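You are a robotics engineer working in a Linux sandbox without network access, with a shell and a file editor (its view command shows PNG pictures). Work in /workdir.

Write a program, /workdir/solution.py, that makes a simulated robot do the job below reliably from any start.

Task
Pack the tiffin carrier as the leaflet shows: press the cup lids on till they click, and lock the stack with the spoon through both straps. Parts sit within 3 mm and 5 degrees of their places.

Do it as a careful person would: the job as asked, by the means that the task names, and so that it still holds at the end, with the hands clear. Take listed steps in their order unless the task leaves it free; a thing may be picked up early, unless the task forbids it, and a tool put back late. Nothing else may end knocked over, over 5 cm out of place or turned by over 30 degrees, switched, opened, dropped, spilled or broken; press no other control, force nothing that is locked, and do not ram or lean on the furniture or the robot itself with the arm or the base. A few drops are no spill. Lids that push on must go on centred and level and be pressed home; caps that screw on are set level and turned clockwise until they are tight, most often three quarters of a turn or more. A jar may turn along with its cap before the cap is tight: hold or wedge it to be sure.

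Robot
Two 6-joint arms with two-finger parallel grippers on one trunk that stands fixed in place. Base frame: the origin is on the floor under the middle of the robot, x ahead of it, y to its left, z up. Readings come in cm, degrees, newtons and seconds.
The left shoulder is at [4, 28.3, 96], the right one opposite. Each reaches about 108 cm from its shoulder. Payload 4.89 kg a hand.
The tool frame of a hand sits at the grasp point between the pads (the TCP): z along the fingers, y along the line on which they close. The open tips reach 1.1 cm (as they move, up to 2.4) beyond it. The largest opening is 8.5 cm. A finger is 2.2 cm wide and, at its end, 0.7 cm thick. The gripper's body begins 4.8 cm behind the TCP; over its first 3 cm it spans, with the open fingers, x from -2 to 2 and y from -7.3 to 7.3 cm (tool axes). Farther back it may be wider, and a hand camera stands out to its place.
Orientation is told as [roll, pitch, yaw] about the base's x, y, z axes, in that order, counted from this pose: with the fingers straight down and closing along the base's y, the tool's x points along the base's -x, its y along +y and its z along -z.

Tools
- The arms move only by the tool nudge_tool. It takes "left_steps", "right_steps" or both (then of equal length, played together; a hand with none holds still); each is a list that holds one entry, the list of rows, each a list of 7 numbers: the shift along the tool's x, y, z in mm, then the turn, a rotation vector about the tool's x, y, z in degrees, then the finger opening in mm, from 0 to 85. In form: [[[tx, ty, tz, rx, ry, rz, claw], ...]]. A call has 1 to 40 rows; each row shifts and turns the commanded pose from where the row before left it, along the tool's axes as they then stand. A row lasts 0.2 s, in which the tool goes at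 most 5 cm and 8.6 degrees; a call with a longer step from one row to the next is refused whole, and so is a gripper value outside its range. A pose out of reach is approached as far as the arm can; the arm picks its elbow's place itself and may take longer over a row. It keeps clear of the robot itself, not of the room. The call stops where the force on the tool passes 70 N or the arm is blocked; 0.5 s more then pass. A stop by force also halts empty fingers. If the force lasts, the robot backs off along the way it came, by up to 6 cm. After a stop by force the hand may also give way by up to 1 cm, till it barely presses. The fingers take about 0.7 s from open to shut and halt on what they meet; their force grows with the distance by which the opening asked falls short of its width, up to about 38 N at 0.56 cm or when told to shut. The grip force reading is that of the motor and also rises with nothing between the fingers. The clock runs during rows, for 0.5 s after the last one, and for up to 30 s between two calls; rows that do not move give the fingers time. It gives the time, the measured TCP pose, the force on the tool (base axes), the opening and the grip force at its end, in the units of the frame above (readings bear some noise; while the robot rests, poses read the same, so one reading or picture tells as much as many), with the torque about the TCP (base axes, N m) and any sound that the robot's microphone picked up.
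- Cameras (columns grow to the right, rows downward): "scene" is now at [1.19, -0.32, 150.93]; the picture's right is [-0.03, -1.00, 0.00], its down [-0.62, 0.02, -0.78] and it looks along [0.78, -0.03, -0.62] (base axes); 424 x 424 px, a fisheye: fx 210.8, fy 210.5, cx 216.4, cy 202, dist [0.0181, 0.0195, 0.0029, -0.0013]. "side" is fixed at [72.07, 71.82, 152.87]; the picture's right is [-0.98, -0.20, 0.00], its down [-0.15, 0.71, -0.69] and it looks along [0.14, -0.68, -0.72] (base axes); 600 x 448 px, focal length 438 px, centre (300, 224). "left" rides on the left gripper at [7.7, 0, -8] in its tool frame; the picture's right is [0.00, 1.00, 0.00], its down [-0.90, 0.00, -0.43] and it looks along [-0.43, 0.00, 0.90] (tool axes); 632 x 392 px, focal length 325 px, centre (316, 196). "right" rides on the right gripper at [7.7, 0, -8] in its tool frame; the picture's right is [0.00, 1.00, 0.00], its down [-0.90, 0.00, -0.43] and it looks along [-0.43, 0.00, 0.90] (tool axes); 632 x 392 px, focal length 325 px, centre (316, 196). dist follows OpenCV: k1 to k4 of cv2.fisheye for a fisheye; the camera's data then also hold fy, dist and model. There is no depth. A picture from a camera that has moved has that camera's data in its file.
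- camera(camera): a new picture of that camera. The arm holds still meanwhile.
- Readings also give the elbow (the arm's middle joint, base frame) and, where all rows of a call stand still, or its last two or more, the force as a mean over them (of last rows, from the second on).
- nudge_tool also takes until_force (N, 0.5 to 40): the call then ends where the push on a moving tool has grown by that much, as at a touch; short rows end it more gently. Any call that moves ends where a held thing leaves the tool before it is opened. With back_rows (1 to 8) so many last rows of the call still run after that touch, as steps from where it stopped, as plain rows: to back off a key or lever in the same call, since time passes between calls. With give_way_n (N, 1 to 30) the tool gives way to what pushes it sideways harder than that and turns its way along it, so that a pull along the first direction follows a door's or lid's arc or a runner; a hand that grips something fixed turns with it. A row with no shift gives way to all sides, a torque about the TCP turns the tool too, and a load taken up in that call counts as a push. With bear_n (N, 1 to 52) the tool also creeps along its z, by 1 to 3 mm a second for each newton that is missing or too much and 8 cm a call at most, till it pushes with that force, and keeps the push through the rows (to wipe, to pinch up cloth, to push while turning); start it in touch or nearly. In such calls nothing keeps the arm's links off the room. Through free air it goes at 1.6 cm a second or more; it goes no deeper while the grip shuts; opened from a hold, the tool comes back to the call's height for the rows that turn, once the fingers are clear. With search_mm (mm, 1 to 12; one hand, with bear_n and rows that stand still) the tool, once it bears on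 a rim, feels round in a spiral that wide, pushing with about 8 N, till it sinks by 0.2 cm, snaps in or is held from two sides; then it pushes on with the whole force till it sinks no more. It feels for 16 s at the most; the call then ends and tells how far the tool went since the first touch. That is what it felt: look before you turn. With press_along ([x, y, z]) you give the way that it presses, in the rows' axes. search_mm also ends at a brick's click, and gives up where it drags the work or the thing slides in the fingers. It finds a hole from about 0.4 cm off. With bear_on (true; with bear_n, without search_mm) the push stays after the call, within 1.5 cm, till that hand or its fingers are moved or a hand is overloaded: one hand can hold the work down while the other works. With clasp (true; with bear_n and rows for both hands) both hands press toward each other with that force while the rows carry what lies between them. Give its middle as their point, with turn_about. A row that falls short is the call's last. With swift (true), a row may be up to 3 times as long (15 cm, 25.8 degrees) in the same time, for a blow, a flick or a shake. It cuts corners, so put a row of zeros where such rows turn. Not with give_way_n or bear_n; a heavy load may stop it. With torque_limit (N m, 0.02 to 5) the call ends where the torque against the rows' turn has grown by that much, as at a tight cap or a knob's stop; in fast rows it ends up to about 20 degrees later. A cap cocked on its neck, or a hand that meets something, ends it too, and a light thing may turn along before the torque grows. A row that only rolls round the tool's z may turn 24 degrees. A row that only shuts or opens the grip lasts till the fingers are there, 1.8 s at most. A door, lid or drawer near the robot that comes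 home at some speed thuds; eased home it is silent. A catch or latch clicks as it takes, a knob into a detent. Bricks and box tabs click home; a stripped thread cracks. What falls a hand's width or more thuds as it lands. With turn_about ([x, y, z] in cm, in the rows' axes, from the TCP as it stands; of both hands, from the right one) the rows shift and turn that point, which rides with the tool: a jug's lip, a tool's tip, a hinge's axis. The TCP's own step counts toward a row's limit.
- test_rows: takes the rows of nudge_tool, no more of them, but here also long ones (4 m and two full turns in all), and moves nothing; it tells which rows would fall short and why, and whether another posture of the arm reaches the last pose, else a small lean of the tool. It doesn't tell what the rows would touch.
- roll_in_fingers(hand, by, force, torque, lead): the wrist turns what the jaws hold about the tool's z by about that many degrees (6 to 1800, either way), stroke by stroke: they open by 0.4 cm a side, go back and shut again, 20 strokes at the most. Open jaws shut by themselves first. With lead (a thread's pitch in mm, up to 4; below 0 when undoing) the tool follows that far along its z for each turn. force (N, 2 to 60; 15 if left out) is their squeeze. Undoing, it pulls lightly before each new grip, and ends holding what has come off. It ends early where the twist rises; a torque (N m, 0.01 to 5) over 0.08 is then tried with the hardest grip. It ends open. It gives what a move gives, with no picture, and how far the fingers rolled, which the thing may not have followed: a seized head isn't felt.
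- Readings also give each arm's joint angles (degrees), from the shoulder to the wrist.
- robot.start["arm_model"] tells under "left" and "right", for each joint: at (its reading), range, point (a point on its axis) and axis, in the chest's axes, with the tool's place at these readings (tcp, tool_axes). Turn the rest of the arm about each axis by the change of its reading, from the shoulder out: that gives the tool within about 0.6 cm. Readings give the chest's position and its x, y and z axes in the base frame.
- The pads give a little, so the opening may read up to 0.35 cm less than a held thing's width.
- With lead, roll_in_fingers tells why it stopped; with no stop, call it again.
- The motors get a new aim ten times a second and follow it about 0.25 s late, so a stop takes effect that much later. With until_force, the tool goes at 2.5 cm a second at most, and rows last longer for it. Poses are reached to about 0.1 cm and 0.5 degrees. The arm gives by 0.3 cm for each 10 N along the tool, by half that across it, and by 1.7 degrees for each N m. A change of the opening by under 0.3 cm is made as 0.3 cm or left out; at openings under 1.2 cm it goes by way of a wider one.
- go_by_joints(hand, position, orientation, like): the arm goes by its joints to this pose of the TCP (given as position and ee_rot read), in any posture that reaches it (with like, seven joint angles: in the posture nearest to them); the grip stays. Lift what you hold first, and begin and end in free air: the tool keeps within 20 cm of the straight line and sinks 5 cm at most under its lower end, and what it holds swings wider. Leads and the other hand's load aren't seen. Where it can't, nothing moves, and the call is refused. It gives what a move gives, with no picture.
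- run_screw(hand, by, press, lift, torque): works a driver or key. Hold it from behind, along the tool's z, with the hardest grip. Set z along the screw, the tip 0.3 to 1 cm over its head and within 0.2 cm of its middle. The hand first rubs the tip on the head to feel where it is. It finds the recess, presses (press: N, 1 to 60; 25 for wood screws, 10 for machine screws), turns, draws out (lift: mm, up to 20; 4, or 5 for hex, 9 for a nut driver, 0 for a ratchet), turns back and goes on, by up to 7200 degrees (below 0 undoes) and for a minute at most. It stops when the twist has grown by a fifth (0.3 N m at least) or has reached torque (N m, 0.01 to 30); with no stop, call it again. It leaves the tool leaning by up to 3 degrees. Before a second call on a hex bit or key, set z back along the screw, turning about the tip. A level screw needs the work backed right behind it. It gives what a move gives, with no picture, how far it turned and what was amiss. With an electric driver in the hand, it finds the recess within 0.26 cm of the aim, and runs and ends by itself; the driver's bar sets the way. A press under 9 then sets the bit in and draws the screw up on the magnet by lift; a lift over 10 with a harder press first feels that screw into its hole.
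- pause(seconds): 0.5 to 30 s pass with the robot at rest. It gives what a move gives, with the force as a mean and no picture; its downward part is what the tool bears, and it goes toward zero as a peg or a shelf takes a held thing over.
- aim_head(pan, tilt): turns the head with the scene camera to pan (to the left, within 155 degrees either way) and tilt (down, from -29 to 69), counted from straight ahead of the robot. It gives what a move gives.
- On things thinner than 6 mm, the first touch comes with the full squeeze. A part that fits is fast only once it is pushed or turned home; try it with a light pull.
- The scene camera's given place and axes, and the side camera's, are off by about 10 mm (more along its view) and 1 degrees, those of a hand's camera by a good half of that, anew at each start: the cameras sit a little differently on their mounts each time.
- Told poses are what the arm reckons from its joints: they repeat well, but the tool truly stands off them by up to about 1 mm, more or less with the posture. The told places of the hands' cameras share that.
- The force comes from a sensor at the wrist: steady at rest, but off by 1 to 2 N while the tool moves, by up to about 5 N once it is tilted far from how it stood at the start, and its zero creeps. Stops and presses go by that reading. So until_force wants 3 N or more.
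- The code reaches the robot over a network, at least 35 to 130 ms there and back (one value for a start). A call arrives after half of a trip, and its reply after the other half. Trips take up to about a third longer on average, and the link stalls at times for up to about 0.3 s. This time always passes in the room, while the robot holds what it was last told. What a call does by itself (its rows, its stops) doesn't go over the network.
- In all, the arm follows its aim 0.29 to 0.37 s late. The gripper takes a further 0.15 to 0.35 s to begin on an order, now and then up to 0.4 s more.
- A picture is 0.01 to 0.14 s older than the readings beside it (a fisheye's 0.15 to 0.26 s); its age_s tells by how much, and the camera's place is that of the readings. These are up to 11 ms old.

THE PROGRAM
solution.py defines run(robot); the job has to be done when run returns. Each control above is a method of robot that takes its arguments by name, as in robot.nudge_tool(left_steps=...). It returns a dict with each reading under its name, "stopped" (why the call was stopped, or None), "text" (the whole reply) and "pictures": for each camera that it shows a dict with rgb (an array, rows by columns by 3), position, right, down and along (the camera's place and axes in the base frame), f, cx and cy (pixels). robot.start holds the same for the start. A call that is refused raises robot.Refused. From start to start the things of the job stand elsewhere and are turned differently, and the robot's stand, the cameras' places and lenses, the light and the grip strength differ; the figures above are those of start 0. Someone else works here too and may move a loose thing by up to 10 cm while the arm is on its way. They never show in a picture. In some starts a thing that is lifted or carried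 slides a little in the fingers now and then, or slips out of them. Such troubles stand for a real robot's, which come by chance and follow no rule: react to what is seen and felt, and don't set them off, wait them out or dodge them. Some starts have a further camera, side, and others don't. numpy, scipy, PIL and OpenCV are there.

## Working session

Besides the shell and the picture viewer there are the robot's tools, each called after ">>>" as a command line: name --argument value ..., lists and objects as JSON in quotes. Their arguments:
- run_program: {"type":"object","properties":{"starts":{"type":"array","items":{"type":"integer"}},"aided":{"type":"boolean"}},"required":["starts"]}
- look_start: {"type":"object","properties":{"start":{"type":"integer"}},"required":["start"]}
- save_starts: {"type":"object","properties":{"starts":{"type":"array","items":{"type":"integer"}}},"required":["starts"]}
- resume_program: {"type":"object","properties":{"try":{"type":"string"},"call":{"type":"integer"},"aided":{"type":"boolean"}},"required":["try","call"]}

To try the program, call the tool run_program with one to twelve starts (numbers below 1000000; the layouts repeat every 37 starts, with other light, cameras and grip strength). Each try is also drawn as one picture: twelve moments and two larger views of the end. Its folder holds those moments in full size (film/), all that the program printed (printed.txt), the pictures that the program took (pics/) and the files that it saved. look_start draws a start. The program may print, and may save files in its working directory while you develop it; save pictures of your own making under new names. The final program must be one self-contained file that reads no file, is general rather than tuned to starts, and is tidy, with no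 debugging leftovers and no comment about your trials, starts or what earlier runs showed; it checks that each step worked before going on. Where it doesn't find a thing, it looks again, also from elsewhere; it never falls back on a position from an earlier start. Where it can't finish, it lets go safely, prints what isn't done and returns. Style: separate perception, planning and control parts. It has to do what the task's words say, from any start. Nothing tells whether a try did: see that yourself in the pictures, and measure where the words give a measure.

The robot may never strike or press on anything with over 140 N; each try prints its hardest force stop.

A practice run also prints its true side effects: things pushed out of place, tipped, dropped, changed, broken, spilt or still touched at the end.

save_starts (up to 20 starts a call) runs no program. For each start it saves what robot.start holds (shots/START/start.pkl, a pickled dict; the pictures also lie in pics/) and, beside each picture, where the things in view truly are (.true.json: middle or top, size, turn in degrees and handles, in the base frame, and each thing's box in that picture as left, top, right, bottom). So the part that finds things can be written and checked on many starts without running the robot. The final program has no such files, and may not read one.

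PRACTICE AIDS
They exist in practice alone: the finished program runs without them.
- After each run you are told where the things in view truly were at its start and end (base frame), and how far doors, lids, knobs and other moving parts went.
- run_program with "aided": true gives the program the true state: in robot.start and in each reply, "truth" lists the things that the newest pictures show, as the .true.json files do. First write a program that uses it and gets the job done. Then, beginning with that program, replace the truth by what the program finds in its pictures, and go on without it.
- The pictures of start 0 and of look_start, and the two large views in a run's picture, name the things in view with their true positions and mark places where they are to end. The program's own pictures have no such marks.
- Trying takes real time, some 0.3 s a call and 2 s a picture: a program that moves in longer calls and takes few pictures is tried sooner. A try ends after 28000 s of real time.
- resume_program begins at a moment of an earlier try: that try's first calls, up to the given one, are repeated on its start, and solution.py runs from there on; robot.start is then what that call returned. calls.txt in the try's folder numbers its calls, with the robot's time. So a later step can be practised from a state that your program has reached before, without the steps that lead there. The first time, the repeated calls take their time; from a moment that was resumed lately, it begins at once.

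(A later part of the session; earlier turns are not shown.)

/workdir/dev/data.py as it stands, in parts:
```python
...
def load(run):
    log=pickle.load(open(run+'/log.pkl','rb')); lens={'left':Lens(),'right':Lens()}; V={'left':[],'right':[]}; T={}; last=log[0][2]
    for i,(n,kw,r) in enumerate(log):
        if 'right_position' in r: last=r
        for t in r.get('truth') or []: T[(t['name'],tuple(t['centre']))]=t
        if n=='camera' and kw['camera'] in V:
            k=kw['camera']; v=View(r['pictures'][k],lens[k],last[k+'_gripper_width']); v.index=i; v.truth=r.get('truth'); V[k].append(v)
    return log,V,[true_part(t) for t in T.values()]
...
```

>>> run_program --starts '[112,113,114,115,116,117,118,119,120,121,122,123]' --aided true

```text
start 112: the program ran to its end; ended at 1480 s after 666 calls; force stops 0; side effects: none; picture: runs/056_start112/film.png
truly, at the start (base frame, cm): tiffin frame middle [65.8, -54.6, 83.2], turned 169.0 degrees; deep tiffin tin middle [66.8, -28.7, 78.6], turned 26.0 degrees; tiffin cover middle [83.6, -18.1, 76.6], turned 40.0 degrees; flatbread tin middle [97.4, -27.7, 77.4], turned -8.0 degrees; relish cup middle [31.3, -80.8, 77.1], turned -134.0 degrees; tiffin divider middle [36.8, -87.8, 77.4], turned -126.0 degrees; fried dumpling middle [50.5, -63.5, 77.4], turned 45.0 degrees; relish cup middle [34.1, -58.9, 77.1], turned 45.0 degrees; deep tiffin tin middle [81.8, -40.1, 78.6], turned 40.0 degrees; fried dumpling middle [45.8, -68.3, 77.4], turned 85.0 degrees; tiffin handle middle [51.4, -72.0, 79.1], turned -135.0 degrees; relish cup middle [25.7, -75.4, 77.1], turned -65.0 degrees; fried dumpling middle [28.9, -65.1, 77.4], turned -151.0 degrees; locking spoon middle [53.1, -78.6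, 76.7], turned -135.0 degrees; relish cup lid middle [45.1, -58.8, 76.7], turned 45.0 degrees; relish cup lid middle [39.6, -64.3, 76.7], turned 45.0 degrees
truly, at the end (base frame, cm): tiffin frame middle [55.2, -43.9, 83.2], turned -134.0 degrees; deep tiffin tin middle [55.3, -43.9, 77.4], turned 59.0 degrees; tiffin cover middle [55.2, -43.9, 89.5], turned 34.0 degrees; flatbread tin middle [55.2, -44.0, 87.2], turned 56.0 degrees; relish cup middle [57.5, -46.0, 76.4], turned -107.0 degrees; tiffin divider middle [55.5, -42.7, 82.2], turned -14.0 degrees; fried dumpling middle [58.4, -43.1, 82.2], turned 137.0 degrees; relish cup middle [56.0, -40.9, 76.4], turned -3.0 degrees; deep tiffin tin middle [55.2, -43.9, 82.9], turned 64.0 degrees; fried dumpling middle [52.8, -41.6, 82.2], turned 86.0 degrees; tiffin handle middle [55.2, -44.0, 93.3], turned 46.0 degrees; relish cup middle [52.2, -44.8, 76.4], turned 31.0 degrees; fried dumpling middle [54.4, -47.1, 82.2], turned -10.0 degrees; locking spoon middle [53.5, -45.6, 90.9], turned -134.0 degrees; relish cup lid middle [57.5, -46.0, 78.6], turned 142.0 degrees; relish cup lid middle [56.0, -40.9, 78.6], turned -12.0 degrees
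Setback: the lid slipped out of the fingers.
Setback: the spoon slipped out of the fingers.
The carrier is packed and locked.

start 113: the program ran to its end; ended at 1446 s after 612 calls; force stops 0; side effects: none; picture: runs/056_start113/film.png
truly, at the start (base frame, cm): tiffin frame middle [83.4, 4.6, 83.2], turned -35.0 degrees; deep tiffin tin middle [74.0, 25.7, 78.6], turned 56.0 degrees; tiffin cover middle [76.0, 44.1, 76.6], turned 105.0 degrees; flatbread tin middle [97.0, 45.5, 77.4], turned -163.0 degrees; relish cup middle [69.8, -32.1, 77.1], turned -130.0 degrees; tiffin divider middle [87.5, -46.4, 76.5], turned -138.0 degrees; fried dumpling middle [77.0, -41.2, 77.4], turned -85.0 degrees; relish cup middle [71.0, -24.3, 77.1], turned 90.0 degrees; deep tiffin tin middle [92.0, 27.5, 78.6], turned 101.0 degrees; fried dumpling middle [85.9, -22.8, 77.4], turned 130.0 degrees; tiffin handle middle [92.5, -21.5, 79.1], turned -90.0 degrees; relish cup middle [69.8, -41.9, 77.1], turned -97.0 degrees; fried dumpling middle [84.8, -15.8, 77.4], turned 3.0 degrees; locking spoon middle [98.3, -25.0, 76.7], turned -90.0 degrees; relish cup lid middle [78.7, -16.5, 76.7], turned 90.0 degrees; relish cup lid middle [78.7, -24.3, 76.7], turned 90.0 degrees
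truly, at the end (base frame, cm): tiffin frame middle [75.1, 1.7, 83.2], turned -88.0 degrees; deep tiffin tin middle [75.1, 1.7, 77.4], turned -12.0 degrees; tiffin cover middle [75.1, 1.7, 89.5], turned 77.0 degrees; flatbread tin middle [75.0, 1.8, 87.2], turned 79.0 degrees; relish cup middle [78.2, 1.8, 76.4], turned -141.0 degrees; tiffin divider middle [76.4, 1.8, 82.2], turned -88.0 degrees; fried dumpling middle [76.8, -1.1, 82.2], turned -136.0 degrees; relish cup middle [73.4, 4.3, 76.4], turned 27.0 degrees; deep tiffin tin middle [75.0, 1.7, 82.9], turned 94.0 degrees; fried dumpling middle [71.7, 1.6, 82.2], turned 129.0 degrees; tiffin handle middle [75.1, 1.8, 93.3], turned -89.0 degrees; relish cup middle [73.6, -1.0, 76.4], turned -12.0 degrees; fried dumpling middle [76.6, 4.7, 82.2], turned 81.0 degrees; locking spoon middle [75.2, -0.5, 90.9], turned -89.0 degrees; relish cup lid middle [73.4, 4.3, 78.6], turned 8.0 degrees; relish cup lid middle [78.2, 1.8, 78.6], turned 87.0 degrees
The carrier is packed and locked.

start 114: the program ran to its end; ended at 1543 s after 652 calls; force stops 0; side effects: none; picture: runs/056_start114/film.png
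truly, at the start (base frame, cm): tiffin frame middle [77.9, -7.9, 83.2], turned -35.0 degrees; deep tiffin tin middle [65.4, 11.5, 78.6], turned -168.0 degrees; tiffin cover middle [66.2, 28.5, 76.6], turned 175.0 degrees; flatbread tin middle [83.8, 40.8, 77.3], turned 44.0 degrees; relish cup middle [65.3, -38.7, 77.1], turned 18.0 degrees; tiffin divider middle [80.4, -47.4, 77.4], turned -7.0 degrees; fried dumpling middle [80.7, -21.6, 77.4], turned 90.0 degrees; relish cup middle [65.9, -29.9, 77.1], turned 90.0 degrees; deep tiffin tin middle [82.9, 15.7, 78.6], turned -130.0 degrees; fried dumpling middle [80.8, -28.4, 77.4], turned 130.0 degrees; tiffin handle middle [87.4, -27.1, 79.1], turned -90.0 degrees; relish cup middle [64.8, -47.7, 77.1], turned -10.0 degrees; fried dumpling middle [93.0, -47.5, 77.4], turned -60.0 degrees; locking spoon middle [93.2, -30.6, 76.7], turned -90.0 degrees; relish cup lid middle [73.5, -22.1, 76.7], turned 90.0 degrees; relish cup lid middle [73.6, -29.9, 76.7], turned 90.0 degrees
truly, at the end (base frame, cm): tiffin frame middle [71.0, -5.4, 83.2], turned -89.0 degrees; deep tiffin tin middle [71.0, -5.4, 77.4], turned 135.0 degrees; tiffin cover middle [71.0, -5.5, 89.5], turned -143.0 degrees; flatbread tin middle [70.9, -5.5, 87.2], turned -14.0 degrees; relish cup middle [74.0, -5.3, 76.4], turned 28.0 degrees; tiffin divider middle [70.2, -4.4, 82.2], turned 31.0 degrees; fried dumpling middle [72.5, -2.6, 82.2], turned 150.0 degrees; relish cup middle [69.3, -2.7, 76.4], turned 30.0 degrees; deep tiffin tin middle [70.9, -5.5, 82.9], turned -176.0 degrees; fried dumpling middle [72.6, -8.3, 82.2], turned 41.0 degrees; tiffin handle middle [70.9, -5.5, 93.3], turned -89.0 degrees; relish cup middle [69.4,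 -8.1, 76.4], turned 69.0 degrees; fried dumpling middle [67.6, -5.6, 82.2], turned 50.0 degrees; locking spoon middle [71.0, -7.8, 90.9], turned -89.0 degrees; relish cup lid middle [69.3, -2.7, 78.6], turned 20.0 degrees; relish cup lid middle [74.0, -5.3, 78.6], turned 89.0 degrees
The carrier is packed and locked.

start 115: the program ran to its end; ended at 1503 s after 646 calls; force stops 0; side effects: none; picture: runs/056_start115/film.png
truly, at the start (base frame, cm): tiffin frame middle [88.1, -3.3, 83.2], turned -160.0 degrees; deep tiffin tin middle [64.6, 11.1, 78.6], turned 64.0 degrees; tiffin cover middle [67.0, 39.9, 76.4], turned -11.0 degrees; flatbread tin middle [89.7, 35.5, 77.4], turned -143.0 degrees; relish cup middle [66.0, -21.5, 77.1], turned 90.0 degrees; tiffin divider middle [73.1, -47.9, 77.4], turned -140.0 degrees; fried dumpling middle [88.8, -47.6, 77.4], turned -110.0 degrees; relish cup middle [66.0, -29.3, 77.1], turned 90.0 degrees; deep tiffin tin middle [86.8, 15.4, 78.6], turned 88.0 degrees; fried dumpling middle [80.9, -27.8, 77.4], turned 130.0 degrees; tiffin handle middle [87.5, -26.5, 79.1], turned -90.0 degrees; relish cup middle [66.0, -37.1, 77.1], turned 90.0 degrees; fried dumpling middle [87.2, -40.6, 77.4], turned 117.0 degrees; locking spoon middle [93.3, -30.0, 76.7], turned -90.0 degrees; relish cup lid middle [80.9, -17.2, 76.0], turned -9.0 degrees; relish cup lid middle [73.7, -29.3, 76.7], turned 90.0 degrees
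truly, at the end (base frame, cm): tiffin frame middle [70.5, -5.9, 83.2], turned -90.0 degrees; deep tiffin tin middle [70.5, -6.0, 77.4], turned 10.0 degrees; tiffin cover middle [70.5, -5.9, 89.5], turned -65.0 degrees; flatbread tin middle [70.5, -5.9, 87.2], turned -177.0 degrees; relish cup middle [73.5, -5.9, 76.4], turned 64.0 degrees; tiffin divider middle [71.8, -6.0, 82.2], turned -90.0 degrees; fried dumpling middle [67.2, -6.0, 82.2], turned -70.0 degrees; relish cup middle [68.8, -3.3, 76.4], turned 11.0 degrees; deep tiffin tin middle [70.4, -6.0, 82.9], turned 64.0 degrees; fried dumpling middle [72.0, -8.7, 82.2], turned 71.0 degrees; tiffin handle middle [70.5, -6.0, 93.3], turned -89.0 degrees; relish cup middle [68.9, -8.7, 76.4], turned 161.0 degrees; fried dumpling middle [72.0, -3.1, 82.2], turned -172.0 degrees; locking spoon middle [70.6, -8.2, 90.9], turned -90.0 degrees; relish cup lid middle [68.9, -8.7, 78.6], turned 159.0 degrees; relish cup lid middle [73.5, -5.9, 78.6], turned 124.0 degrees
Setback: the hands can't get at the dumpling.
The carrier is packed and locked.

start 116: the program ran to its end; ended at 1447 s after 614 calls; force stops 0; side effects: none; picture: runs/056_start116/film.png
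truly, at the start (base frame, cm): tiffin frame middle [86.7, -4.2, 83.2], turned -108.0 degrees; deep tiffin tin middle [66.0, 19.6, 78.6], turned -114.0 degrees; tiffin cover middle [69.2, 40.1, 76.6], turned 123.0 degrees; flatbread tin middle [89.0, 41.9, 77.4], turned -161.0 degrees; relish cup middle [65.0, -22.2, 77.1], turned -62.0 degrees; tiffin divider middle [88.2, -47.3, 77.4], turned -174.0 degrees; fried dumpling middle [74.2, -21.0, 77.4], turned -81.0 degrees; relish cup middle [65.9, -29.0, 77.1], turned 90.0 degrees; deep tiffin tin middle [83.0, 17.5, 78.6], turned -179.0 degrees; fried dumpling middle [80.3, -21.8, 77.4], turned -69.0 degrees; tiffin handle middle [87.4, -26.0, 79.1], turned -90.0 degrees; relish cup middle [69.0, -36.7, 77.1], turned -80.0 degrees; fried dumpling middle [75.8, -39.7, 77.4], turned 66.0 degrees; locking spoon middle [93.2, -29.5, 76.7], turned -90.0 degrees; relish cup lid middle [64.9, -43.2, 76.7], turned -89.0 degrees; relish cup lid middle [73.0, -29.8, 76.7], turned 180.0 degrees
truly, at the end (base frame, cm): tiffin frame middle [70.0, -1.8, 83.2], turned -90.0 degrees; deep tiffin tin middle [70.0, -1.9, 77.4], turned 179.0 degrees; tiffin cover middle [70.1, -1.9, 89.5], turned 74.0 degrees; flatbread tin middle [70.0, -1.9, 87.2], turned 158.0 degrees; relish cup middle [73.1, -1.9, 76.4], turned -29.0 degrees; tiffin divider middle [71.3, -1.8, 82.2], turned -90.0 degrees; fried dumpling middle [71.7, -4.8, 82.2], turned -143.0 degrees; relish cup middle [68.5, 0.8, 76.4], turned 28.0 degrees; deep tiffin tin middle [70.0, -1.9, 82.9], turned 131.0 degrees; fried dumpling middle [66.7, -1.9, 82.2], turned -72.0 degrees; tiffin handle middle [70.0, -1.9, 93.3], turned -90.0 degrees; relish cup middle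 [68.4, -4.6, 76.4], turned -12.0 degrees; fried dumpling middle [71.6, 1.0, 82.2], turned 134.0 degrees; locking spoon middle [70.0, -4.0, 90.9], turned -89.0 degrees; relish cup lid middle [73.1, -1.9, 78.6], turned 61.0 degrees; relish cup lid middle [68.5, 0.8, 78.6], turned 108.0 degrees
The carrier is packed and locked.

start 117: the program ran to its end; ended at 1603 s after 694 calls; force stops 0; side effects: none; picture: runs/056_start117/film.png
truly, at the start (base frame, cm): tiffin frame middle [75.9, -6.5, 83.2], turned -54.0 degrees; deep tiffin tin middle [69.4, 13.9, 78.6], turned 151.0 degrees; tiffin cover middle [65.5, 41.8, 76.6], turned -159.0 degrees; flatbread tin middle [83.3, 42.0, 77.4], turned -164.0 degrees; relish cup middle [64.9, -21.5, 77.1], turned 91.0 degrees; tiffin divider middle [83.9, -41.1, 77.4], turned 1.0 degrees; fried dumpling middle [79.8, -20.8, 77.4], turned 91.0 degrees; relish cup middle [65.0, -29.3, 77.1], turned 91.0 degrees; deep tiffin tin middle [85.6, 11.8, 78.3], turned -179.0 degrees; fried dumpling middle [79.9, -27.6, 77.4], turned 131.0 degrees; tiffin handle middle [86.5, -26.2, 79.1], turned -89.0 degrees; relish cup middle [70.8, -38.1, 77.1], turned 33.0 degrees; fried dumpling middle [80.0, -34.4, 77.4], turned 171.0 degrees; locking spoon middle [92.3, -29.6, 76.7], turned -89.0 degrees; relish cup lid middle [72.6, -21.4, 76.7], turned 91.0 degrees; relish cup lid middle [72.7, -29.2, 76.7], turned 91.0 degrees
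truly, at the end (base frame, cm): tiffin frame middle [69.1, -4.1, 83.2], turned -89.0 degrees; deep tiffin tin middle [69.1, -4.1, 77.4], turned 102.0 degrees; tiffin cover middle [69.0, -4.2, 89.5], turned 92.0 degrees; flatbread tin middle [69.1, -4.1, 87.2], turned 156.0 degrees; relish cup middle [72.2, -4.0, 76.4], turned 66.0 degrees; tiffin divider middle [68.4, -3.0, 82.2], turned 31.0 degrees; fried dumpling middle [65.8, -4.1, 82.2], turned 82.0 degrees; relish cup middle [67.5, -1.5, 76.4], turned 37.0 degrees; deep tiffin tin middle [69.1, -4.1, 82.9], turned 81.0 degrees; fried dumpling middle [70.7, -1.1, 82.2], turned 162.0 degrees; tiffin handle middle [69.1, -4.2, 93.3], turned -88.0 degrees; relish cup middle [67.6, -6.9, 76.4], turned 103.0 degrees; fried dumpling middle [70.8, -7.0, 82.2], turned 76.0 degrees; locking spoon middle [69.1, -6.5, 90.9], turned -89.0 degrees; relish cup lid middle [67.6, -6.9, 78.6], turned 149.0 degrees; relish cup lid middle [67.5, -1.5, 78.6], turned 22.0 degrees
Setback: the frame isn't where it was.
Setback: the flatbread tin slipped out of the fingers.
Setback: the handle slipped out of the fingers.
The carrier is packed and locked.

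start 118: the program ran to its end; ended at 1510 s after 662 calls; force stops 0; side effects: none; picture: runs/056_start118/film.png
truly, at the start (base frame, cm): tiffin frame middle [79.2, -4.4, 83.2], turned -62.0 degrees; deep tiffin tin middle [68.9, 16.8, 78.6], turned -158.0 degrees; tiffin cover middle [67.4, 41.4, 76.6], turned 173.0 degrees; flatbread tin middle [87.3, 38.0, 77.4], turned 34.0 degrees; relish cup middle [66.0, -21.5, 77.1], turned 90.0 degrees; tiffin divider middle [84.7, -41.3, 77.4], turned 0.0 degrees; fried dumpling middle [82.0, -25.2, 77.4], turned 14.0 degrees; relish cup middle [64.9, -44.1, 77.1], turned 87.0 degrees; deep tiffin tin middle [85.6, 20.4, 78.6], turned 93.0 degrees; fried dumpling middle [66.7, -30.0, 77.4], turned 33.0 degrees; tiffin handle middle [87.5, -26.5, 79.1], turned -90.0 degrees; relish cup middle [72.0, -40.5, 77.1], turned -61.0 degrees; fried dumpling middle [80.9, -34.6, 77.4], turned 170.0 degrees; locking spoon middle [93.3, -30.0, 76.7], turned -90.0 degrees; relish cup lid middle [75.9, -17.7, 76.3], turned -129.0 degrees; relish cup lid middle [73.7, -29.3, 76.7], turned 90.0 degrees
truly, at the end (base frame, cm): tiffin frame middle [69.3, -3.2, 83.2], turned -88.0 degrees; deep tiffin tin middle [69.4, -3.1, 77.4], turned 143.0 degrees; tiffin cover middle [69.2, -3.1, 89.5], turned 123.0 degrees; flatbread tin middle [69.3, -3.1, 87.2], turned -6.0 degrees; relish cup middle [72.4, -2.9, 76.4], turned 87.0 degrees; tiffin divider middle [68.5, -2.0, 82.2], turned 32.0 degrees; fried dumpling middle [66.1, -3.2, 82.3], turned -59.0 degrees; relish cup middle [67.7, -0.5, 76.4], turned 43.0 degrees; deep tiffin tin middle [69.3, -3.1, 82.9], turned 43.0 degrees; fried dumpling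 middle [71.0, -6.0, 82.2], turned -24.0 degrees; tiffin handle middle [69.3, -3.2, 93.3], turned -88.0 degrees; relish cup middle [67.8, -5.8, 76.4], turned 11.0 degrees; fried dumpling middle [70.8, -0.3, 82.2], turned -129.0 degrees; locking spoon middle [69.3, -5.5, 90.9], turned -88.0 degrees; relish cup lid middle [67.8, -5.8, 78.6], turned 96.0 degrees; relish cup lid middle [72.4, -2.9, 78.6], turned 58.0 degrees
The carrier is packed and locked.

start 119: the program ran to its end; ended at 1577 s after 663 calls; force stops 0; side effects: none; picture: runs/056_start119/film.png
truly, at the start (base frame, cm): tiffin frame middle [72.3, -2.3, 83.2], turned 4.0 degrees; deep tiffin tin middle [71.5, 19.0, 78.6], turned 89.0 degrees; tiffin cover middle [65.0, 38.0, 76.6], turned -55.0 degrees; flatbread tin middle [87.4, 34.3, 77.4], turned 89.0 degrees; relish cup middle [66.0, -21.5, 77.1], turned 90.0 degrees; tiffin divider middle [85.6, -49.5, 77.4], turned -173.0 degrees; fried dumpling middle [80.9, -21.0, 77.4], turned 90.0 degrees; relish cup middle [66.0, -29.3, 77.1], turned 90.0 degrees; deep tiffin tin middle [87.1, 18.7, 78.6], turned 89.0 degrees; fried dumpling middle [80.7, -34.8, 77.4], turned 167.0 degrees; tiffin handle middle [87.5, -26.5, 79.1], turned -90.0 degrees; relish cup middle [74.6, -49.9, 76.5], turned 170.0 degrees; fried dumpling middle [65.5, -38.9, 77.4], turned 53.0 degrees; locking spoon middle [93.3, -30.0, 76.7], turned -90.0 degrees; relish cup lid middle [74.2, -19.3, 76.7], turned -43.0 degrees; relish cup lid middle [73.7, -29.3, 76.7], turned 90.0 degrees
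truly, at the end (base frame, cm): tiffin frame middle [70.6, -3.4, 83.2], turned -89.0 degrees; deep tiffin tin middle [70.6, -3.4, 77.4], turned 22.0 degrees; tiffin cover middle [70.6, -3.5, 89.5], turned -53.0 degrees; flatbread tin middle [70.6, -3.5, 87.2], turned 52.0 degrees; relish cup middle [73.7, -3.4, 76.4], turned 66.0 degrees; tiffin divider middle [72.0, -3.5, 82.2], turned -89.0 degrees; fried dumpling middle [67.4, -3.5, 82.2], turned 80.0 degrees; relish cup middle [69.0, -0.8, 76.4], turned 30.0 degrees; deep tiffin tin middle [70.6, -3.6, 82.9], turned 60.0 degrees; fried dumpling middle [72.2, -0.8, 82.2], turned -133.0 degrees; tiffin handle middle [70.6, -3.4, 93.3], turned -89.0 degrees; relish cup middle [69.1, -6.1, 76.4], turned -66.0 degrees; fried dumpling middle [72.4, -6.4, 82.2], turned 4.0 degrees; locking spoon middle [70.8, -5.8, 90.9], turned -89.0 degrees; relish cup lid middle [69.1, -6.1, 78.6], turned -57.0 degrees; relish cup lid middle [69.0, -0.8, 78.6], turned 21.0 degrees
The carrier is packed and locked.

start 120: the program ran to its end; ended at 1481 s after 646 calls; force stops 0; side effects: none; picture: runs/056_start120/film.png
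truly, at the start (base frame, cm): tiffin frame middle [82.3, -2.5, 83.2], turned -75.0 degrees; deep tiffin tin middle [77.4, 23.8, 78.6], turned 7.0 degrees; tiffin cover middle [74.5, 41.3, 76.6], turned -175.0 degrees; flatbread tin middle [94.9, 39.6, 77.4], turned -154.0 degrees; relish cup middle [69.9, -18.4, 77.1], turned 91.0 degrees; tiffin divider middle [70.9, -43.8, 77.4], turned 104.0 degrees; fried dumpling middle [84.8, -17.7, 77.4], turned 91.0 degrees; relish cup middle [81.9, -44.8, 77.1], turned 160.0 degrees; deep tiffin tin middle [92.3, 18.7, 78.6], turned 90.0 degrees; fried dumpling middle [84.8, -24.5, 77.4], turned 131.0 degrees; tiffin handle middle [91.4, -23.2, 79.1], turned -89.0 degrees; relish cup middle [71.0, -28.5, 77.1], turned 15.0 degrees; fried dumpling middle [84.9, -31.3, 77.4], turned 171.0 degrees; locking spoon middle [97.2, -26.6, 76.7], turned -89.0 degrees; relish cup lid middle [77.0, -20.8, 76.7], turned 7.0 degrees; relish cup lid middle [90.6, -44.2, 76.7], turned 66.0 degrees
truly, at the end (base frame, cm): tiffin frame middle [75.0, -1.7, 83.2], turned -92.0 degrees; deep tiffin tin middle [75.0, -1.6, 77.4], turned -65.0 degrees; tiffin cover middle [74.9, -1.8, 89.5], turned 134.0 degrees; flatbread tin middle [75.0, -1.7, 87.2], turned -175.0 degrees; relish cup middle [78.0, -1.7, 76.4], turned 79.0 degrees; tiffin divider middle [74.2, -2.9, 82.2], turned 149.0 degrees; fried dumpling middle [76.6, -4.7, 82.2], turned -11.0 degrees; relish cup middle [73.5, 1.1, 76.4], turned 112.0 degrees; deep tiffin tin middle [75.0, -1.7, 82.9], turned 118.0 degrees; fried dumpling middle [76.6, 1.2, 82.2], turned -140.0 degrees; tiffin handle middle [75.0, -1.7, 93.3], turned -92.0 degrees; relish cup middle [73.3, -4.3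, 76.4], turned 80.0 degrees; fried dumpling middle [71.6, -1.7, 82.2], turned 165.0 degrees; locking spoon middle [74.9, -4.0, 90.9], turned -91.0 degrees; relish cup lid middle [78.0, -1.7, 78.6], turned 43.0 degrees; relish cup lid middle [73.3, -4.3, 78.6], turned -126.0 degrees
Setback: the lid isn't where it was.
The carrier is packed and locked.

start 121: the program ran to its end; ended at 1497 s after 626 calls; force stops 0; side effects: none; picture: runs/056_start121/film.png
truly, at the start (base frame, cm): tiffin frame middle [84.9, -2.6, 83.2], turned 122.0 degrees; deep tiffin tin middle [66.3, 14.8, 78.6], turned -172.0 degrees; tiffin cover middle [67.8, 33.1, 76.6], turned 49.0 degrees; flatbread tin middle [86.6, 41.2, 77.4], turned -43.0 degrees; relish cup middle [67.0, -20.5, 77.1], turned -164.0 degrees; tiffin divider middle [88.2, -50.8, 76.6], turned 123.0 degrees; fried dumpling middle [80.9, -21.0, 77.4], turned 90.0 degrees; relish cup middle [64.5, -32.7, 77.1], turned -177.0 degrees; deep tiffin tin middle [86.4, 19.3, 78.6], turned 91.0 degrees; fried dumpling middle [80.9, -27.8, 77.4], turned 130.0 degrees; tiffin handle middle [87.5, -26.5, 79.1], turned -90.0 degrees; relish cup middle [64.8, -42.7, 77.1], turned -146.0 degrees; fried dumpling middle [74.0, -36.3, 77.4], turned -59.0 degrees; locking spoon middle [93.3, -29.9, 76.7], turned -90.0 degrees; relish cup lid middle [74.4, -17.2, 76.0], turned -77.0 degrees; relish cup lid middle [73.7, -29.3, 76.7], turned 90.0 degrees
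truly, at the end (base frame, cm): tiffin frame middle [70.1, -3.4, 83.2], turned 91.0 degrees; deep tiffin tin middle [70.1, -3.4, 77.4], turned 130.0 degrees; tiffin cover middle [70.0, -3.3, 89.5], turned 11.0 degrees; flatbread tin middle [70.0, -3.4, 87.2], turned -92.0 degrees; relish cup middle [73.1, -3.3, 76.4], turned -172.0 degrees; tiffin divider middle [69.5, -4.7, 82.2], turned 151.0 degrees; fried dumpling middle [66.8, -3.4, 82.2], turned 81.0 degrees; relish cup middle [68.4, -0.7, 76.4], turned 130.0 degrees; deep tiffin tin middle [70.0, -3.4, 82.9], turned 52.0 degrees; fried dumpling middle [71.6, -0.5, 82.2], turned 163.0 degrees; tiffin handle middle [70.0, -3.4, 93.3], turned -89.0 degrees; relish cup middle [68.5, -6.1, 76.4], turned -70.0 degrees; fried dumpling middle [71.7, -6.2, 82.2], turned -106.0 degrees; locking spoon middle [70.0, -5.7, 90.9], turned -89.0 degrees; relish cup lid middle [68.5, -6.1, 78.6], turned 9.0 degrees; relish cup lid middle [73.1, -3.3, 78.6], turned 92.0 degrees
The carrier is packed and locked.

start 122: the program ran to its end; ended at 1123 s after 507 calls; force stops 0; side effects: none; picture: runs/056_start122/film.png
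truly, at the start (base frame, cm): tiffin frame middle [77.2, -4.2, 83.2], turned 178.0 degrees; deep tiffin tin middle [68.1, 16.8, 78.6], turned -148.0 degrees; tiffin cover middle [68.4, 41.1, 76.6], turned 17.0 degrees; flatbread tin middle [93.8, 42.5, 77.2], turned 160.0 degrees; relish cup middle [66.0, -21.5, 77.1], turned 90.0 degrees; tiffin divider middle [78.5, -48.1, 77.6], turned 44.0 degrees; fried dumpling middle [80.9, -21.0, 77.4], turned 90.0 degrees; relish cup middle [66.1, -45.9, 77.1], turned 132.0 degrees; deep tiffin tin middle [85.1, 12.2, 78.6], turned 166.0 degrees; fried dumpling middle [80.9, -27.8, 77.4], turned 130.0 degrees; tiffin handle middle [87.5, -26.5, 79.1], turned -90.0 degrees; relish cup middle [64.6, -37.8, 77.1], turned 94.0 degrees; fried dumpling middle [89.6, -46.0, 77.4], turned 53.0 degrees; locking spoon middle [93.3, -29.9, 76.7], turned -90.0 degrees; relish cup lid middle [73.7, -21.5, 76.7], turned 90.0 degrees; relish cup lid middle [71.3, -28.9, 76.7], turned 127.0 degrees
truly, at the end (base frame, cm): tiffin frame middle [70.5, -3.5, 83.2], turned 92.0 degrees; deep tiffin tin middle [70.6, -3.5, 77.4], turned 151.0 degrees; tiffin cover middle [68.4, 41.1, 76.6], turned 17.0 degrees; flatbread tin middle [93.8, 42.5, 77.2], turned 160.0 degrees; relish cup middle [73.7, -3.4, 76.4], turned 87.0 degrees; tiffin divider middle [68.8, -3.7, 83.3], turned 158.0 degrees; fried dumpling middle [80.9, -21.0, 77.4], turned 90.0 degrees; relish cup middle [69.0, -0.8, 76.4], turned 88.0 degrees; deep tiffin tin middle [70.6, -3.6, 82.9], turned 144.0 degrees; fried dumpling middle [80.9, -27.8, 77.4], turned 130.0 degrees; tiffin handle middle [87.5, -26.5, 79.1], turned -90.0 degrees; relish cup middle [69.1, -6.2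, 76.4], turned 166.0 degrees; fried dumpling middle [89.6, -46.0, 77.4], turned 53.0 degrees; locking spoon middle [93.3, -29.9, 76.7], turned -90.0 degrees; relish cup lid middle [69.0, -0.8, 78.6], turned 25.0 degrees; relish cup lid middle [73.7, -3.4, 78.6], turned 169.0 degrees
Setback: the divider slipped out of the fingers.
Stopped: the divider can't be found. Not done: divider, dumpling 1, dumpling 2, dumpling 3, flatbread tin, cover, handle, spoon

start 123: the program ran to its end; ended at 1428 s after 628 calls; force stops 0; side effects: none; picture: runs/056_start123/film.png
truly, at the start (base frame, cm): tiffin frame middle [84.8, -9.9, 83.2], turned -60.0 degrees; deep tiffin tin middle [76.4, 14.8, 78.6], turned 89.0 degrees; tiffin cover middle [79.1, 31.1, 76.6], turned -104.0 degrees; flatbread tin middle [99.4, 37.6, 77.3], turned 126.0 degrees; relish cup middle [69.8, -24.0, 77.1], turned 89.0 degrees; tiffin divider middle [93.4, -51.8, 77.4], turned -11.0 degrees; fried dumpling middle [84.7, -23.7, 77.4], turned 89.0 degrees; relish cup middle [69.7, -31.8, 77.1], turned 89.0 degrees; deep tiffin tin middle [92.3, 8.0, 78.6], turned -178.0 degrees; fried dumpling middle [84.7, -32.7, 77.4], turned -8.0 degrees; tiffin handle middle [91.2, -29.3, 79.1], turned -91.0 degrees; relish cup middle [69.5, -39.6, 77.1], turned 89.0 degrees; fried dumpling middle [76.3, -31.3, 77.4], turned -169.0 degrees; locking spoon middle [96.9, -32.9, 76.7], turned -91.0 degrees; relish cup lid middle [77.5, -24.1, 76.7], turned 89.0 degrees; relish cup lid middle [74.1, -47.4, 76.7], turned 127.0 degrees
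truly, at the end (base frame, cm): tiffin frame middle [74.9, -6.8, 83.2], turned -92.0 degrees; deep tiffin tin middle [74.9, -6.8, 77.4], turned 26.0 degrees; tiffin cover middle [75.0, -6.9, 89.5], turned -176.0 degrees; flatbread tin middle [74.9, -6.9, 87.2], turned 83.0 degrees; relish cup middle [78.0, -6.9, 76.4], turned 64.0 degrees; tiffin divider middle [74.3, -8.0, 82.2], turned 149.0 degrees; fried dumpling middle [76.8, -4.1, 82.2], turned 140.0 degrees; relish cup middle [73.5, -4.1, 76.4], turned 3.0 degrees; deep tiffin tin middle [75.0, -6.8, 82.9], turned -180.0 degrees; fried dumpling middle [71.7, -6.7, 82.2], turned -8.0 degrees; tiffin handle middle [74.9, -6.9, 93.3], turned -92.0 degrees; relish cup middle [73.3, -9.5, 76.4], turned 154.0 degrees; fried dumpling middle [76.5, -9.7, 82.2], turned 133.0 degrees; locking spoon middle [74.9, -9.2, 90.9], turned -92.0 degrees; relish cup lid middle [73.5, -4.1, 78.6], turned 2.0 degrees; relish cup lid middle [78.0, -6.9, 78.6], turned 170.0 degrees
The carrier is packed and locked.
```

View /workdir/runs/056_start121/film.png

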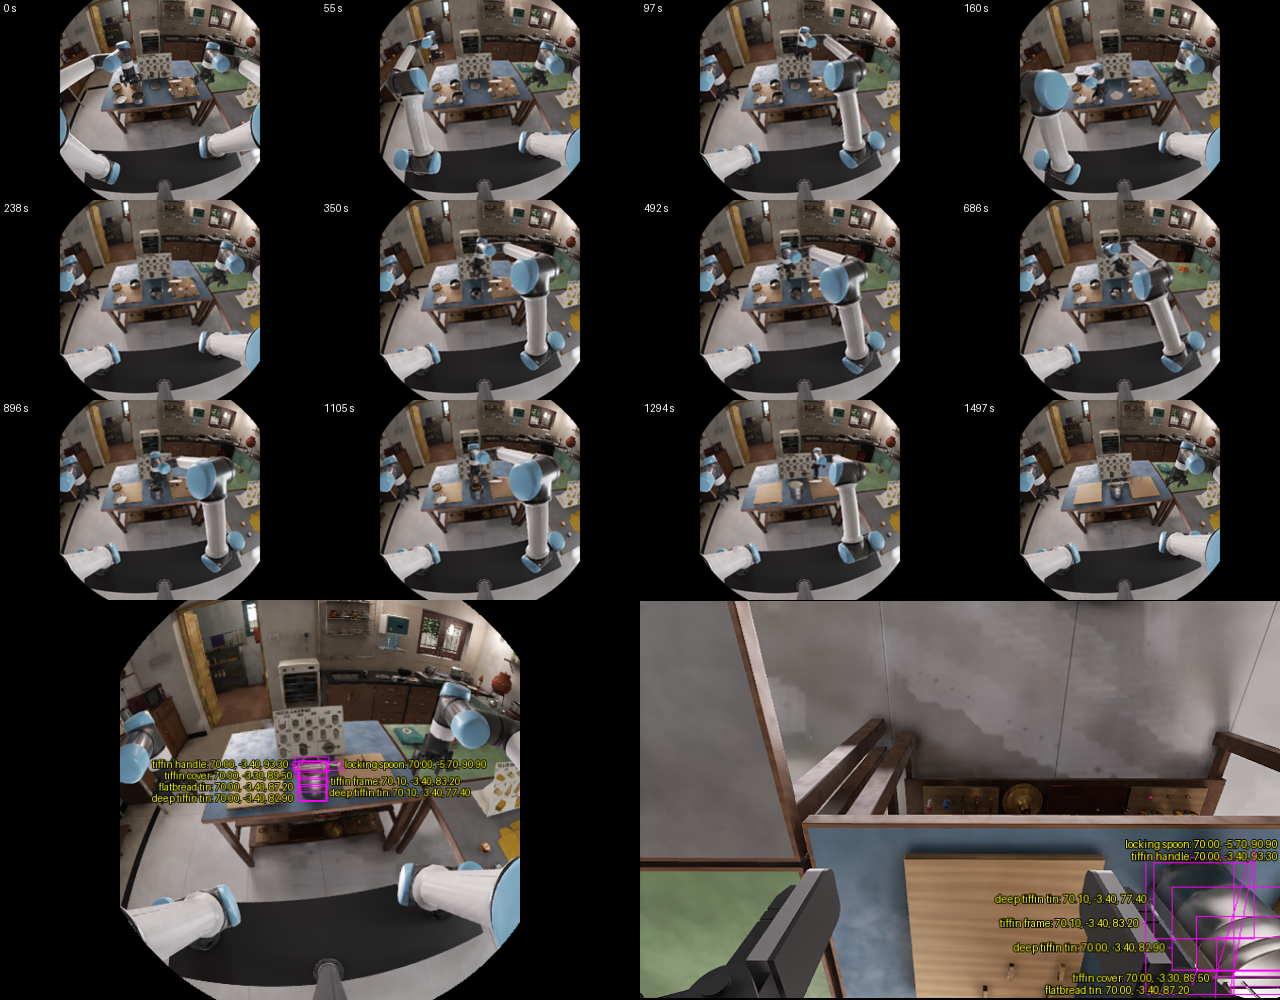

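```bash
cd /workdir; grep -A40 "PICK divider" runs/056_start122/out.txt | cut -c1-170 | head -30; grep -B6 -A12 "can't get at" runs/056_start115/out.txt | cut -c1-170
```

```text
[352] PICK divider [ 79.4  -48.47  75.48] right slant 0 merit 1.68 t=561 sim=852
[359]    follow 2 True divider s0.51 tilt 16.1/17 err [-0.09  0.49 -0.31] yaw -0.0 raw s0.51 z 75.49 t 16.1
[367]    held divider s0.56 tilt 5.1/4 err [ 0.07 -0.09  0.43] yaw -0.2 moved [ 0.23  0.    0.54  0.9  -4.72  1.28]
[367]    stack 1 stack s0.51 tilt 0.0/0 err [ 0.12 -0.   -0.06] yaw -0.7
[370]    held divider s0.54 tilt 0.2/1 err [-0.13 -0.18  0.41] yaw -0.6 moved [ 0.    0.02  0.   -0.   -0.    0.04]
[370]    stack 2 stack s0.51 tilt 0.0/0 err [ 0.11  0.01 -0.05] yaw -0.7
[373]    REPLY stopped in row 9 (right hand): the held thing left the tool; the commanded pose is now the measured one 
Setback: the divider slipped out of the fingers.
[381]    stack 3 stack s0.48 tilt 0.0/0 err [0.11 0.04 0.18] yaw -0.6
[381] look over [70.83 -3.28 90.98] ['divider']
[392]    now missing ['divider'] flatbread tin s0.57 tilt 15.2/15 err [ 0.02 -0.43  0.21]
[392] look over [ 79.35 -48.58  75.49] ['divider']
[402]    now missing ['divider'] flatbread tin s0.57 tilt 15.2/15 err [ 0.02 -0.43  0.21]
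[402] look over [ 72.46 -45.4   74.  ] ['divider']
[412]    now missing ['divider'] flatbread tin s0.57 tilt 15.2/15 err [ 0.02 -0.43  0.21]
[412] look over [ 86.46 -45.42  74.  ] ['divider']
[422]    now missing ['divider'] flatbread tin s0.57 tilt 15.2/15 err [ 0.02 -0.43  0.21]
[422] look over [ 72.49 -25.4   74.  ] ['divider']
[432]    now missing ['divider'] flatbread tin s0.57 tilt 15.2/15 err [ 0.02 -0.43  0.21]
[432] look over [ 86.49 -25.42  74.  ] ['divider']
[442]    now missing ['divider'] flatbread tin s0.57 tilt 15.2/15 err [ 0.02 -0.43  0.21]
[442] look over [72.52 -3.4  74.  ] ['divider']
[452]    now missing ['divider'] flatbread tin s0.57 tilt 15.2/15 err [ 0.02 -0.43  0.21]
[452] look over [86.52 -3.42 74.  ] ['divider']
[462]    now missing ['divider'] flatbread tin s0.57 tilt 15.2/15 err [ 0.02 -0.43  0.21]
[462] look over [72.55 18.6  74.  ] ['divider']
[475]    now missing ['divider'] flatbread tin s0.57 tilt 15.2/15 err [ 0.02 -0.43  0.21]
[475] look over [86.55 18.58 74.  ] ['divider']
[485]    now missing ['divider'] flatbread tin s0.57 tilt 15.2/15 err [ 0.02 -0.43  0.21]
[485] look over [72.58 38.6  74.  ] ['divider']
[393]    stack 2 stack s0.57 tilt 0.0/0 err [-0.01 -0.1   0.14] yaw -0.1
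[396]    lowered -0.00 miss [-0.06 -0.01 -0.  ] F [-0.89  0.55 -1.16] w 3.71
[406]    stack 3 stack s0.59 tilt 0.0/0 err [-0.01 -0.11  0.18] yaw -0.1
[406]   SEAT divider s0.65 off [0.08 0.03 0.03] tilt 0.3 yaw 0.1 misfit 0.29 true [0.1  0.05 0.  ] 0
[406]   SEAT dumpling 1 s0.60 off [-0.08 -0.18  0.  ] tilt 0.0 yaw 0.0 misfit 0.66 true [-0.06 -0.15 -0.1 ] 0
[406]   stock
Setback: the hands can't get at the dumpling.
[406] look over [72.84 -8.51 97.79] ['dumpling']
[417]    now missing ['dumpling'] cover s0.66 tilt 15.9/15 err [ 0.09 -0.34  0.1 ]
[417] look over [71.85 -8.79 80.55] ['dumpling']
[427]    now missing ['dumpling'] cover s0.66 tilt 15.9/15 err [ 0.09 -0.34  0.1 ]
[427]   stock
[427] PICK dumpling [ 87.11 -40.68  75.6 ] right slant 12 merit 0.40 t=764 sim=1009
[432]    follow 2 True dumpling s0.65 tilt 0.0/0 err [-0.06 -0.06  0.  ] raw s0.67 z 75.66 t 0.0
[441]    held dumpling s0.65 tilt 0.5/0 err [-0.11 -0.11  0.03] moved [-0. -0. -0.  0.  0.  0.]
[441]    stack 1 stack s0.60 tilt 0.0/0 err [-0.06 -0.14  0.16] yaw -0.1
[445]    held dumpling s0.65 tilt 0.3/0 err [-0.12 -0.12  0.05] moved [-0. -0. -0.  0.  0. -0.]
[445]    stack 2 stack s0.54 tilt 0.0/0 err [-0.06 -0.13  0.09] yaw -0.1
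[448]    lowered 0.02 miss [-0.06  0.    0.02] F [-1.23  1.88 -2.07] w 3.67
```

```bash
cd /workdir; OMP_NUM_THREADS=1 python3 dev/calls.py 056_start122 360-375 | cut -c1-200; OMP_NUM_THREADS=1 python3 dev/show.py 056_start122 359 370 377 381 raw; python3 - <<'E'
import pickle
log,S=pickle.load(open('/workdir/runs/056_start122/log2.pkl','rb'))
for i in (359,370,381): print([t for t in log[i][2]['truth'] if 'divider' in t['name']])
E
sed -n '/^def divider_shape/,/^def /p' src/p2_models.py
```

```text
360 r 16 uf 6.0 claw 32.0 t 871.0 [79.27, -49.88, 79.98] [9.9, 12.6, -53.4] F [-0.15, 0.28, 1.57] T [-0.13, -0.05, 0.02] w 3.19 gf 0.0  
361 r 1 uf None claw 0.0 t 872.5 [79.27, -49.89, 79.98] [9.9, 12.6, -53.4] F [-0.2, 0.26, 1.63] T [-0.12, -0.03, 0.01] w 1.27 gf 24.8  
362 r 2 uf None claw 0.0 t 873.7 [79.27, -49.89, 79.98] [9.9, 12.6, -53.4] F [-0.23, 0.25, 1.6] T [-0.11, -0.02, 0.02] w 1.27 gf 25.0  
363 r 16 uf 9.0 claw 0.0 t 877.6 [79.21, -51.73, 86.27] [9.9, 12.6, -53.9] F [-0.39, 0.35, 0.97] T [-0.08, -0.04, 0.0] w 1.27 gf 24.7  
364 r 7 uf None claw 0.0 t 879.9 [79.24, -51.82, 101.14] [9.9, 12.6, -53.9] F [-0.59, 0.67, 1.37] T [-0.14, -0.02, 0.0] w 1.27 gf 24.8  
365 r 19 uf None claw 0.0 t 884.5 [70.72, -3.45, 101.41] [0.2, -0.2, 51.2] F [-0.17, 0.7, -0.11] T [-0.09, -0.06, -0.01] w 1.27 gf 25.0  
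366 r 3 uf None claw 0.0 t 885.9 [70.68, -3.55, 98.76] [0.2, -0.2, 51.1] F [-0.12, 0.36, -0.02] T [-0.07, -0.09, 0.01] w 1.27 gf 24.6  
367 camera
368 r 4 uf 6.0 claw 0.0 t 887.6 [70.77, -3.31, 99.22] [0.8, 5.0, 52.7] F [-0.26, 0.12, -0.02] T [-0.09, -0.05, 0.0] w 1.27 gf 24.6  
369 r 31 uf 5.0 claw 0.0 t 894.5 [70.78, -3.35, 92.16] [1.1, 4.6, 52.7] F [-0.24, 0.39, 0.24] T [-0.08, -0.06, 0.02] w 1.27 gf 25.1  
370 camera
371 r 3 uf 5.0 claw 0.0 t 896.0 [70.77, -3.34, 92.15] [0.8, 5.0, 52.7] F [-0.35, 0.36, 0.11] T [-0.09, -0.08, 0.02] w 1.27 gf 24.0  
372 r 4 uf 5.0 claw 0.0 t 897.6 [70.81, -3.28, 91.6] [1.1, 4.6, 52.7] F [-0.27, 0.46, -0.07] T [-0.1, -0.12, 0.02] w 1.27 gf 25.1  
373 r 14 uf 4.0 claw 0.0 t 899.7 [70.81, -3.32, 91.0] [1.1, 4.6, 52.7] F [-0.4, 0.7, 0.5] T [-0.12, -0.1, 0.02] w 0.0 gf 19.4 in row 9 (right hand): the held thing left the tool; the comma 
374 r 5 uf 9.0 claw 0.0 t 901.5 [70.83, -3.31, 92.14] [1.1, 4.6, 52.7] F [-0.46, 0.48, 0.13] T [-0.09, -0.11, 0.0] w 0.0 gf 20.4  
375 r 17 uf 9.0 claw 0.0 t 905.6 [70.74, -3.29, 99.33] [1.1, 4.6, 52.7] F [-0.22, 0.32, 0.18] T [-0.06, -0.05, 0.0] w 0.0 gf 19.7  

[{'name': 'tiffin divider', 'centre': [78.5, -48.1, 77.6], 'size': [10.0, 8.6, 3.6], 'yaw': 44.0, 'tilt': 17, 'foot_top_z': [74.0, 81.2]}]
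[{'name': 'tiffin divider', 'centre': [70.1, -4.5, 88.3], 'size': [10.0, 8.6, 3.6], 'yaw': 152.0, 'tilt': 1, 'foot_top_z': [86.4, 90.3]}]
[{'name': 'tiffin divider', 'centre': [68.8, -3.7, 83.3], 'size': [10.0, 8.6, 3.6], 'yaw': 158.0, 'tilt': 45, 'foot_top_z': [77.5, 89.2]}]
def divider_shape():
    edges, solids = [circle(0.6, 3.6, 12), outline(2 * UP, 3.6 * UP, 0.63, 0.4)], [Ring(0, 0.63, 0, 3.6)]
    for angle, y in itertools.product((90, 210, 330), (-0.12, 0.12)):
        side = polyline([(0.7, y, 2), (5.65, y, 2), (5.65, y, 0), (0.7, y, 0)])
        edges.append(moved(turned(UP, angle), side))
    solids += [Box((0, -0.12, 0), (5.65, 0.12, 2), turned(UP, angle)) for angle in (90, 210, 330)]
    return Shape("divider", edges, solids, period=120, leans=[20], least_score=0.4)


def dumpling_shape():
```

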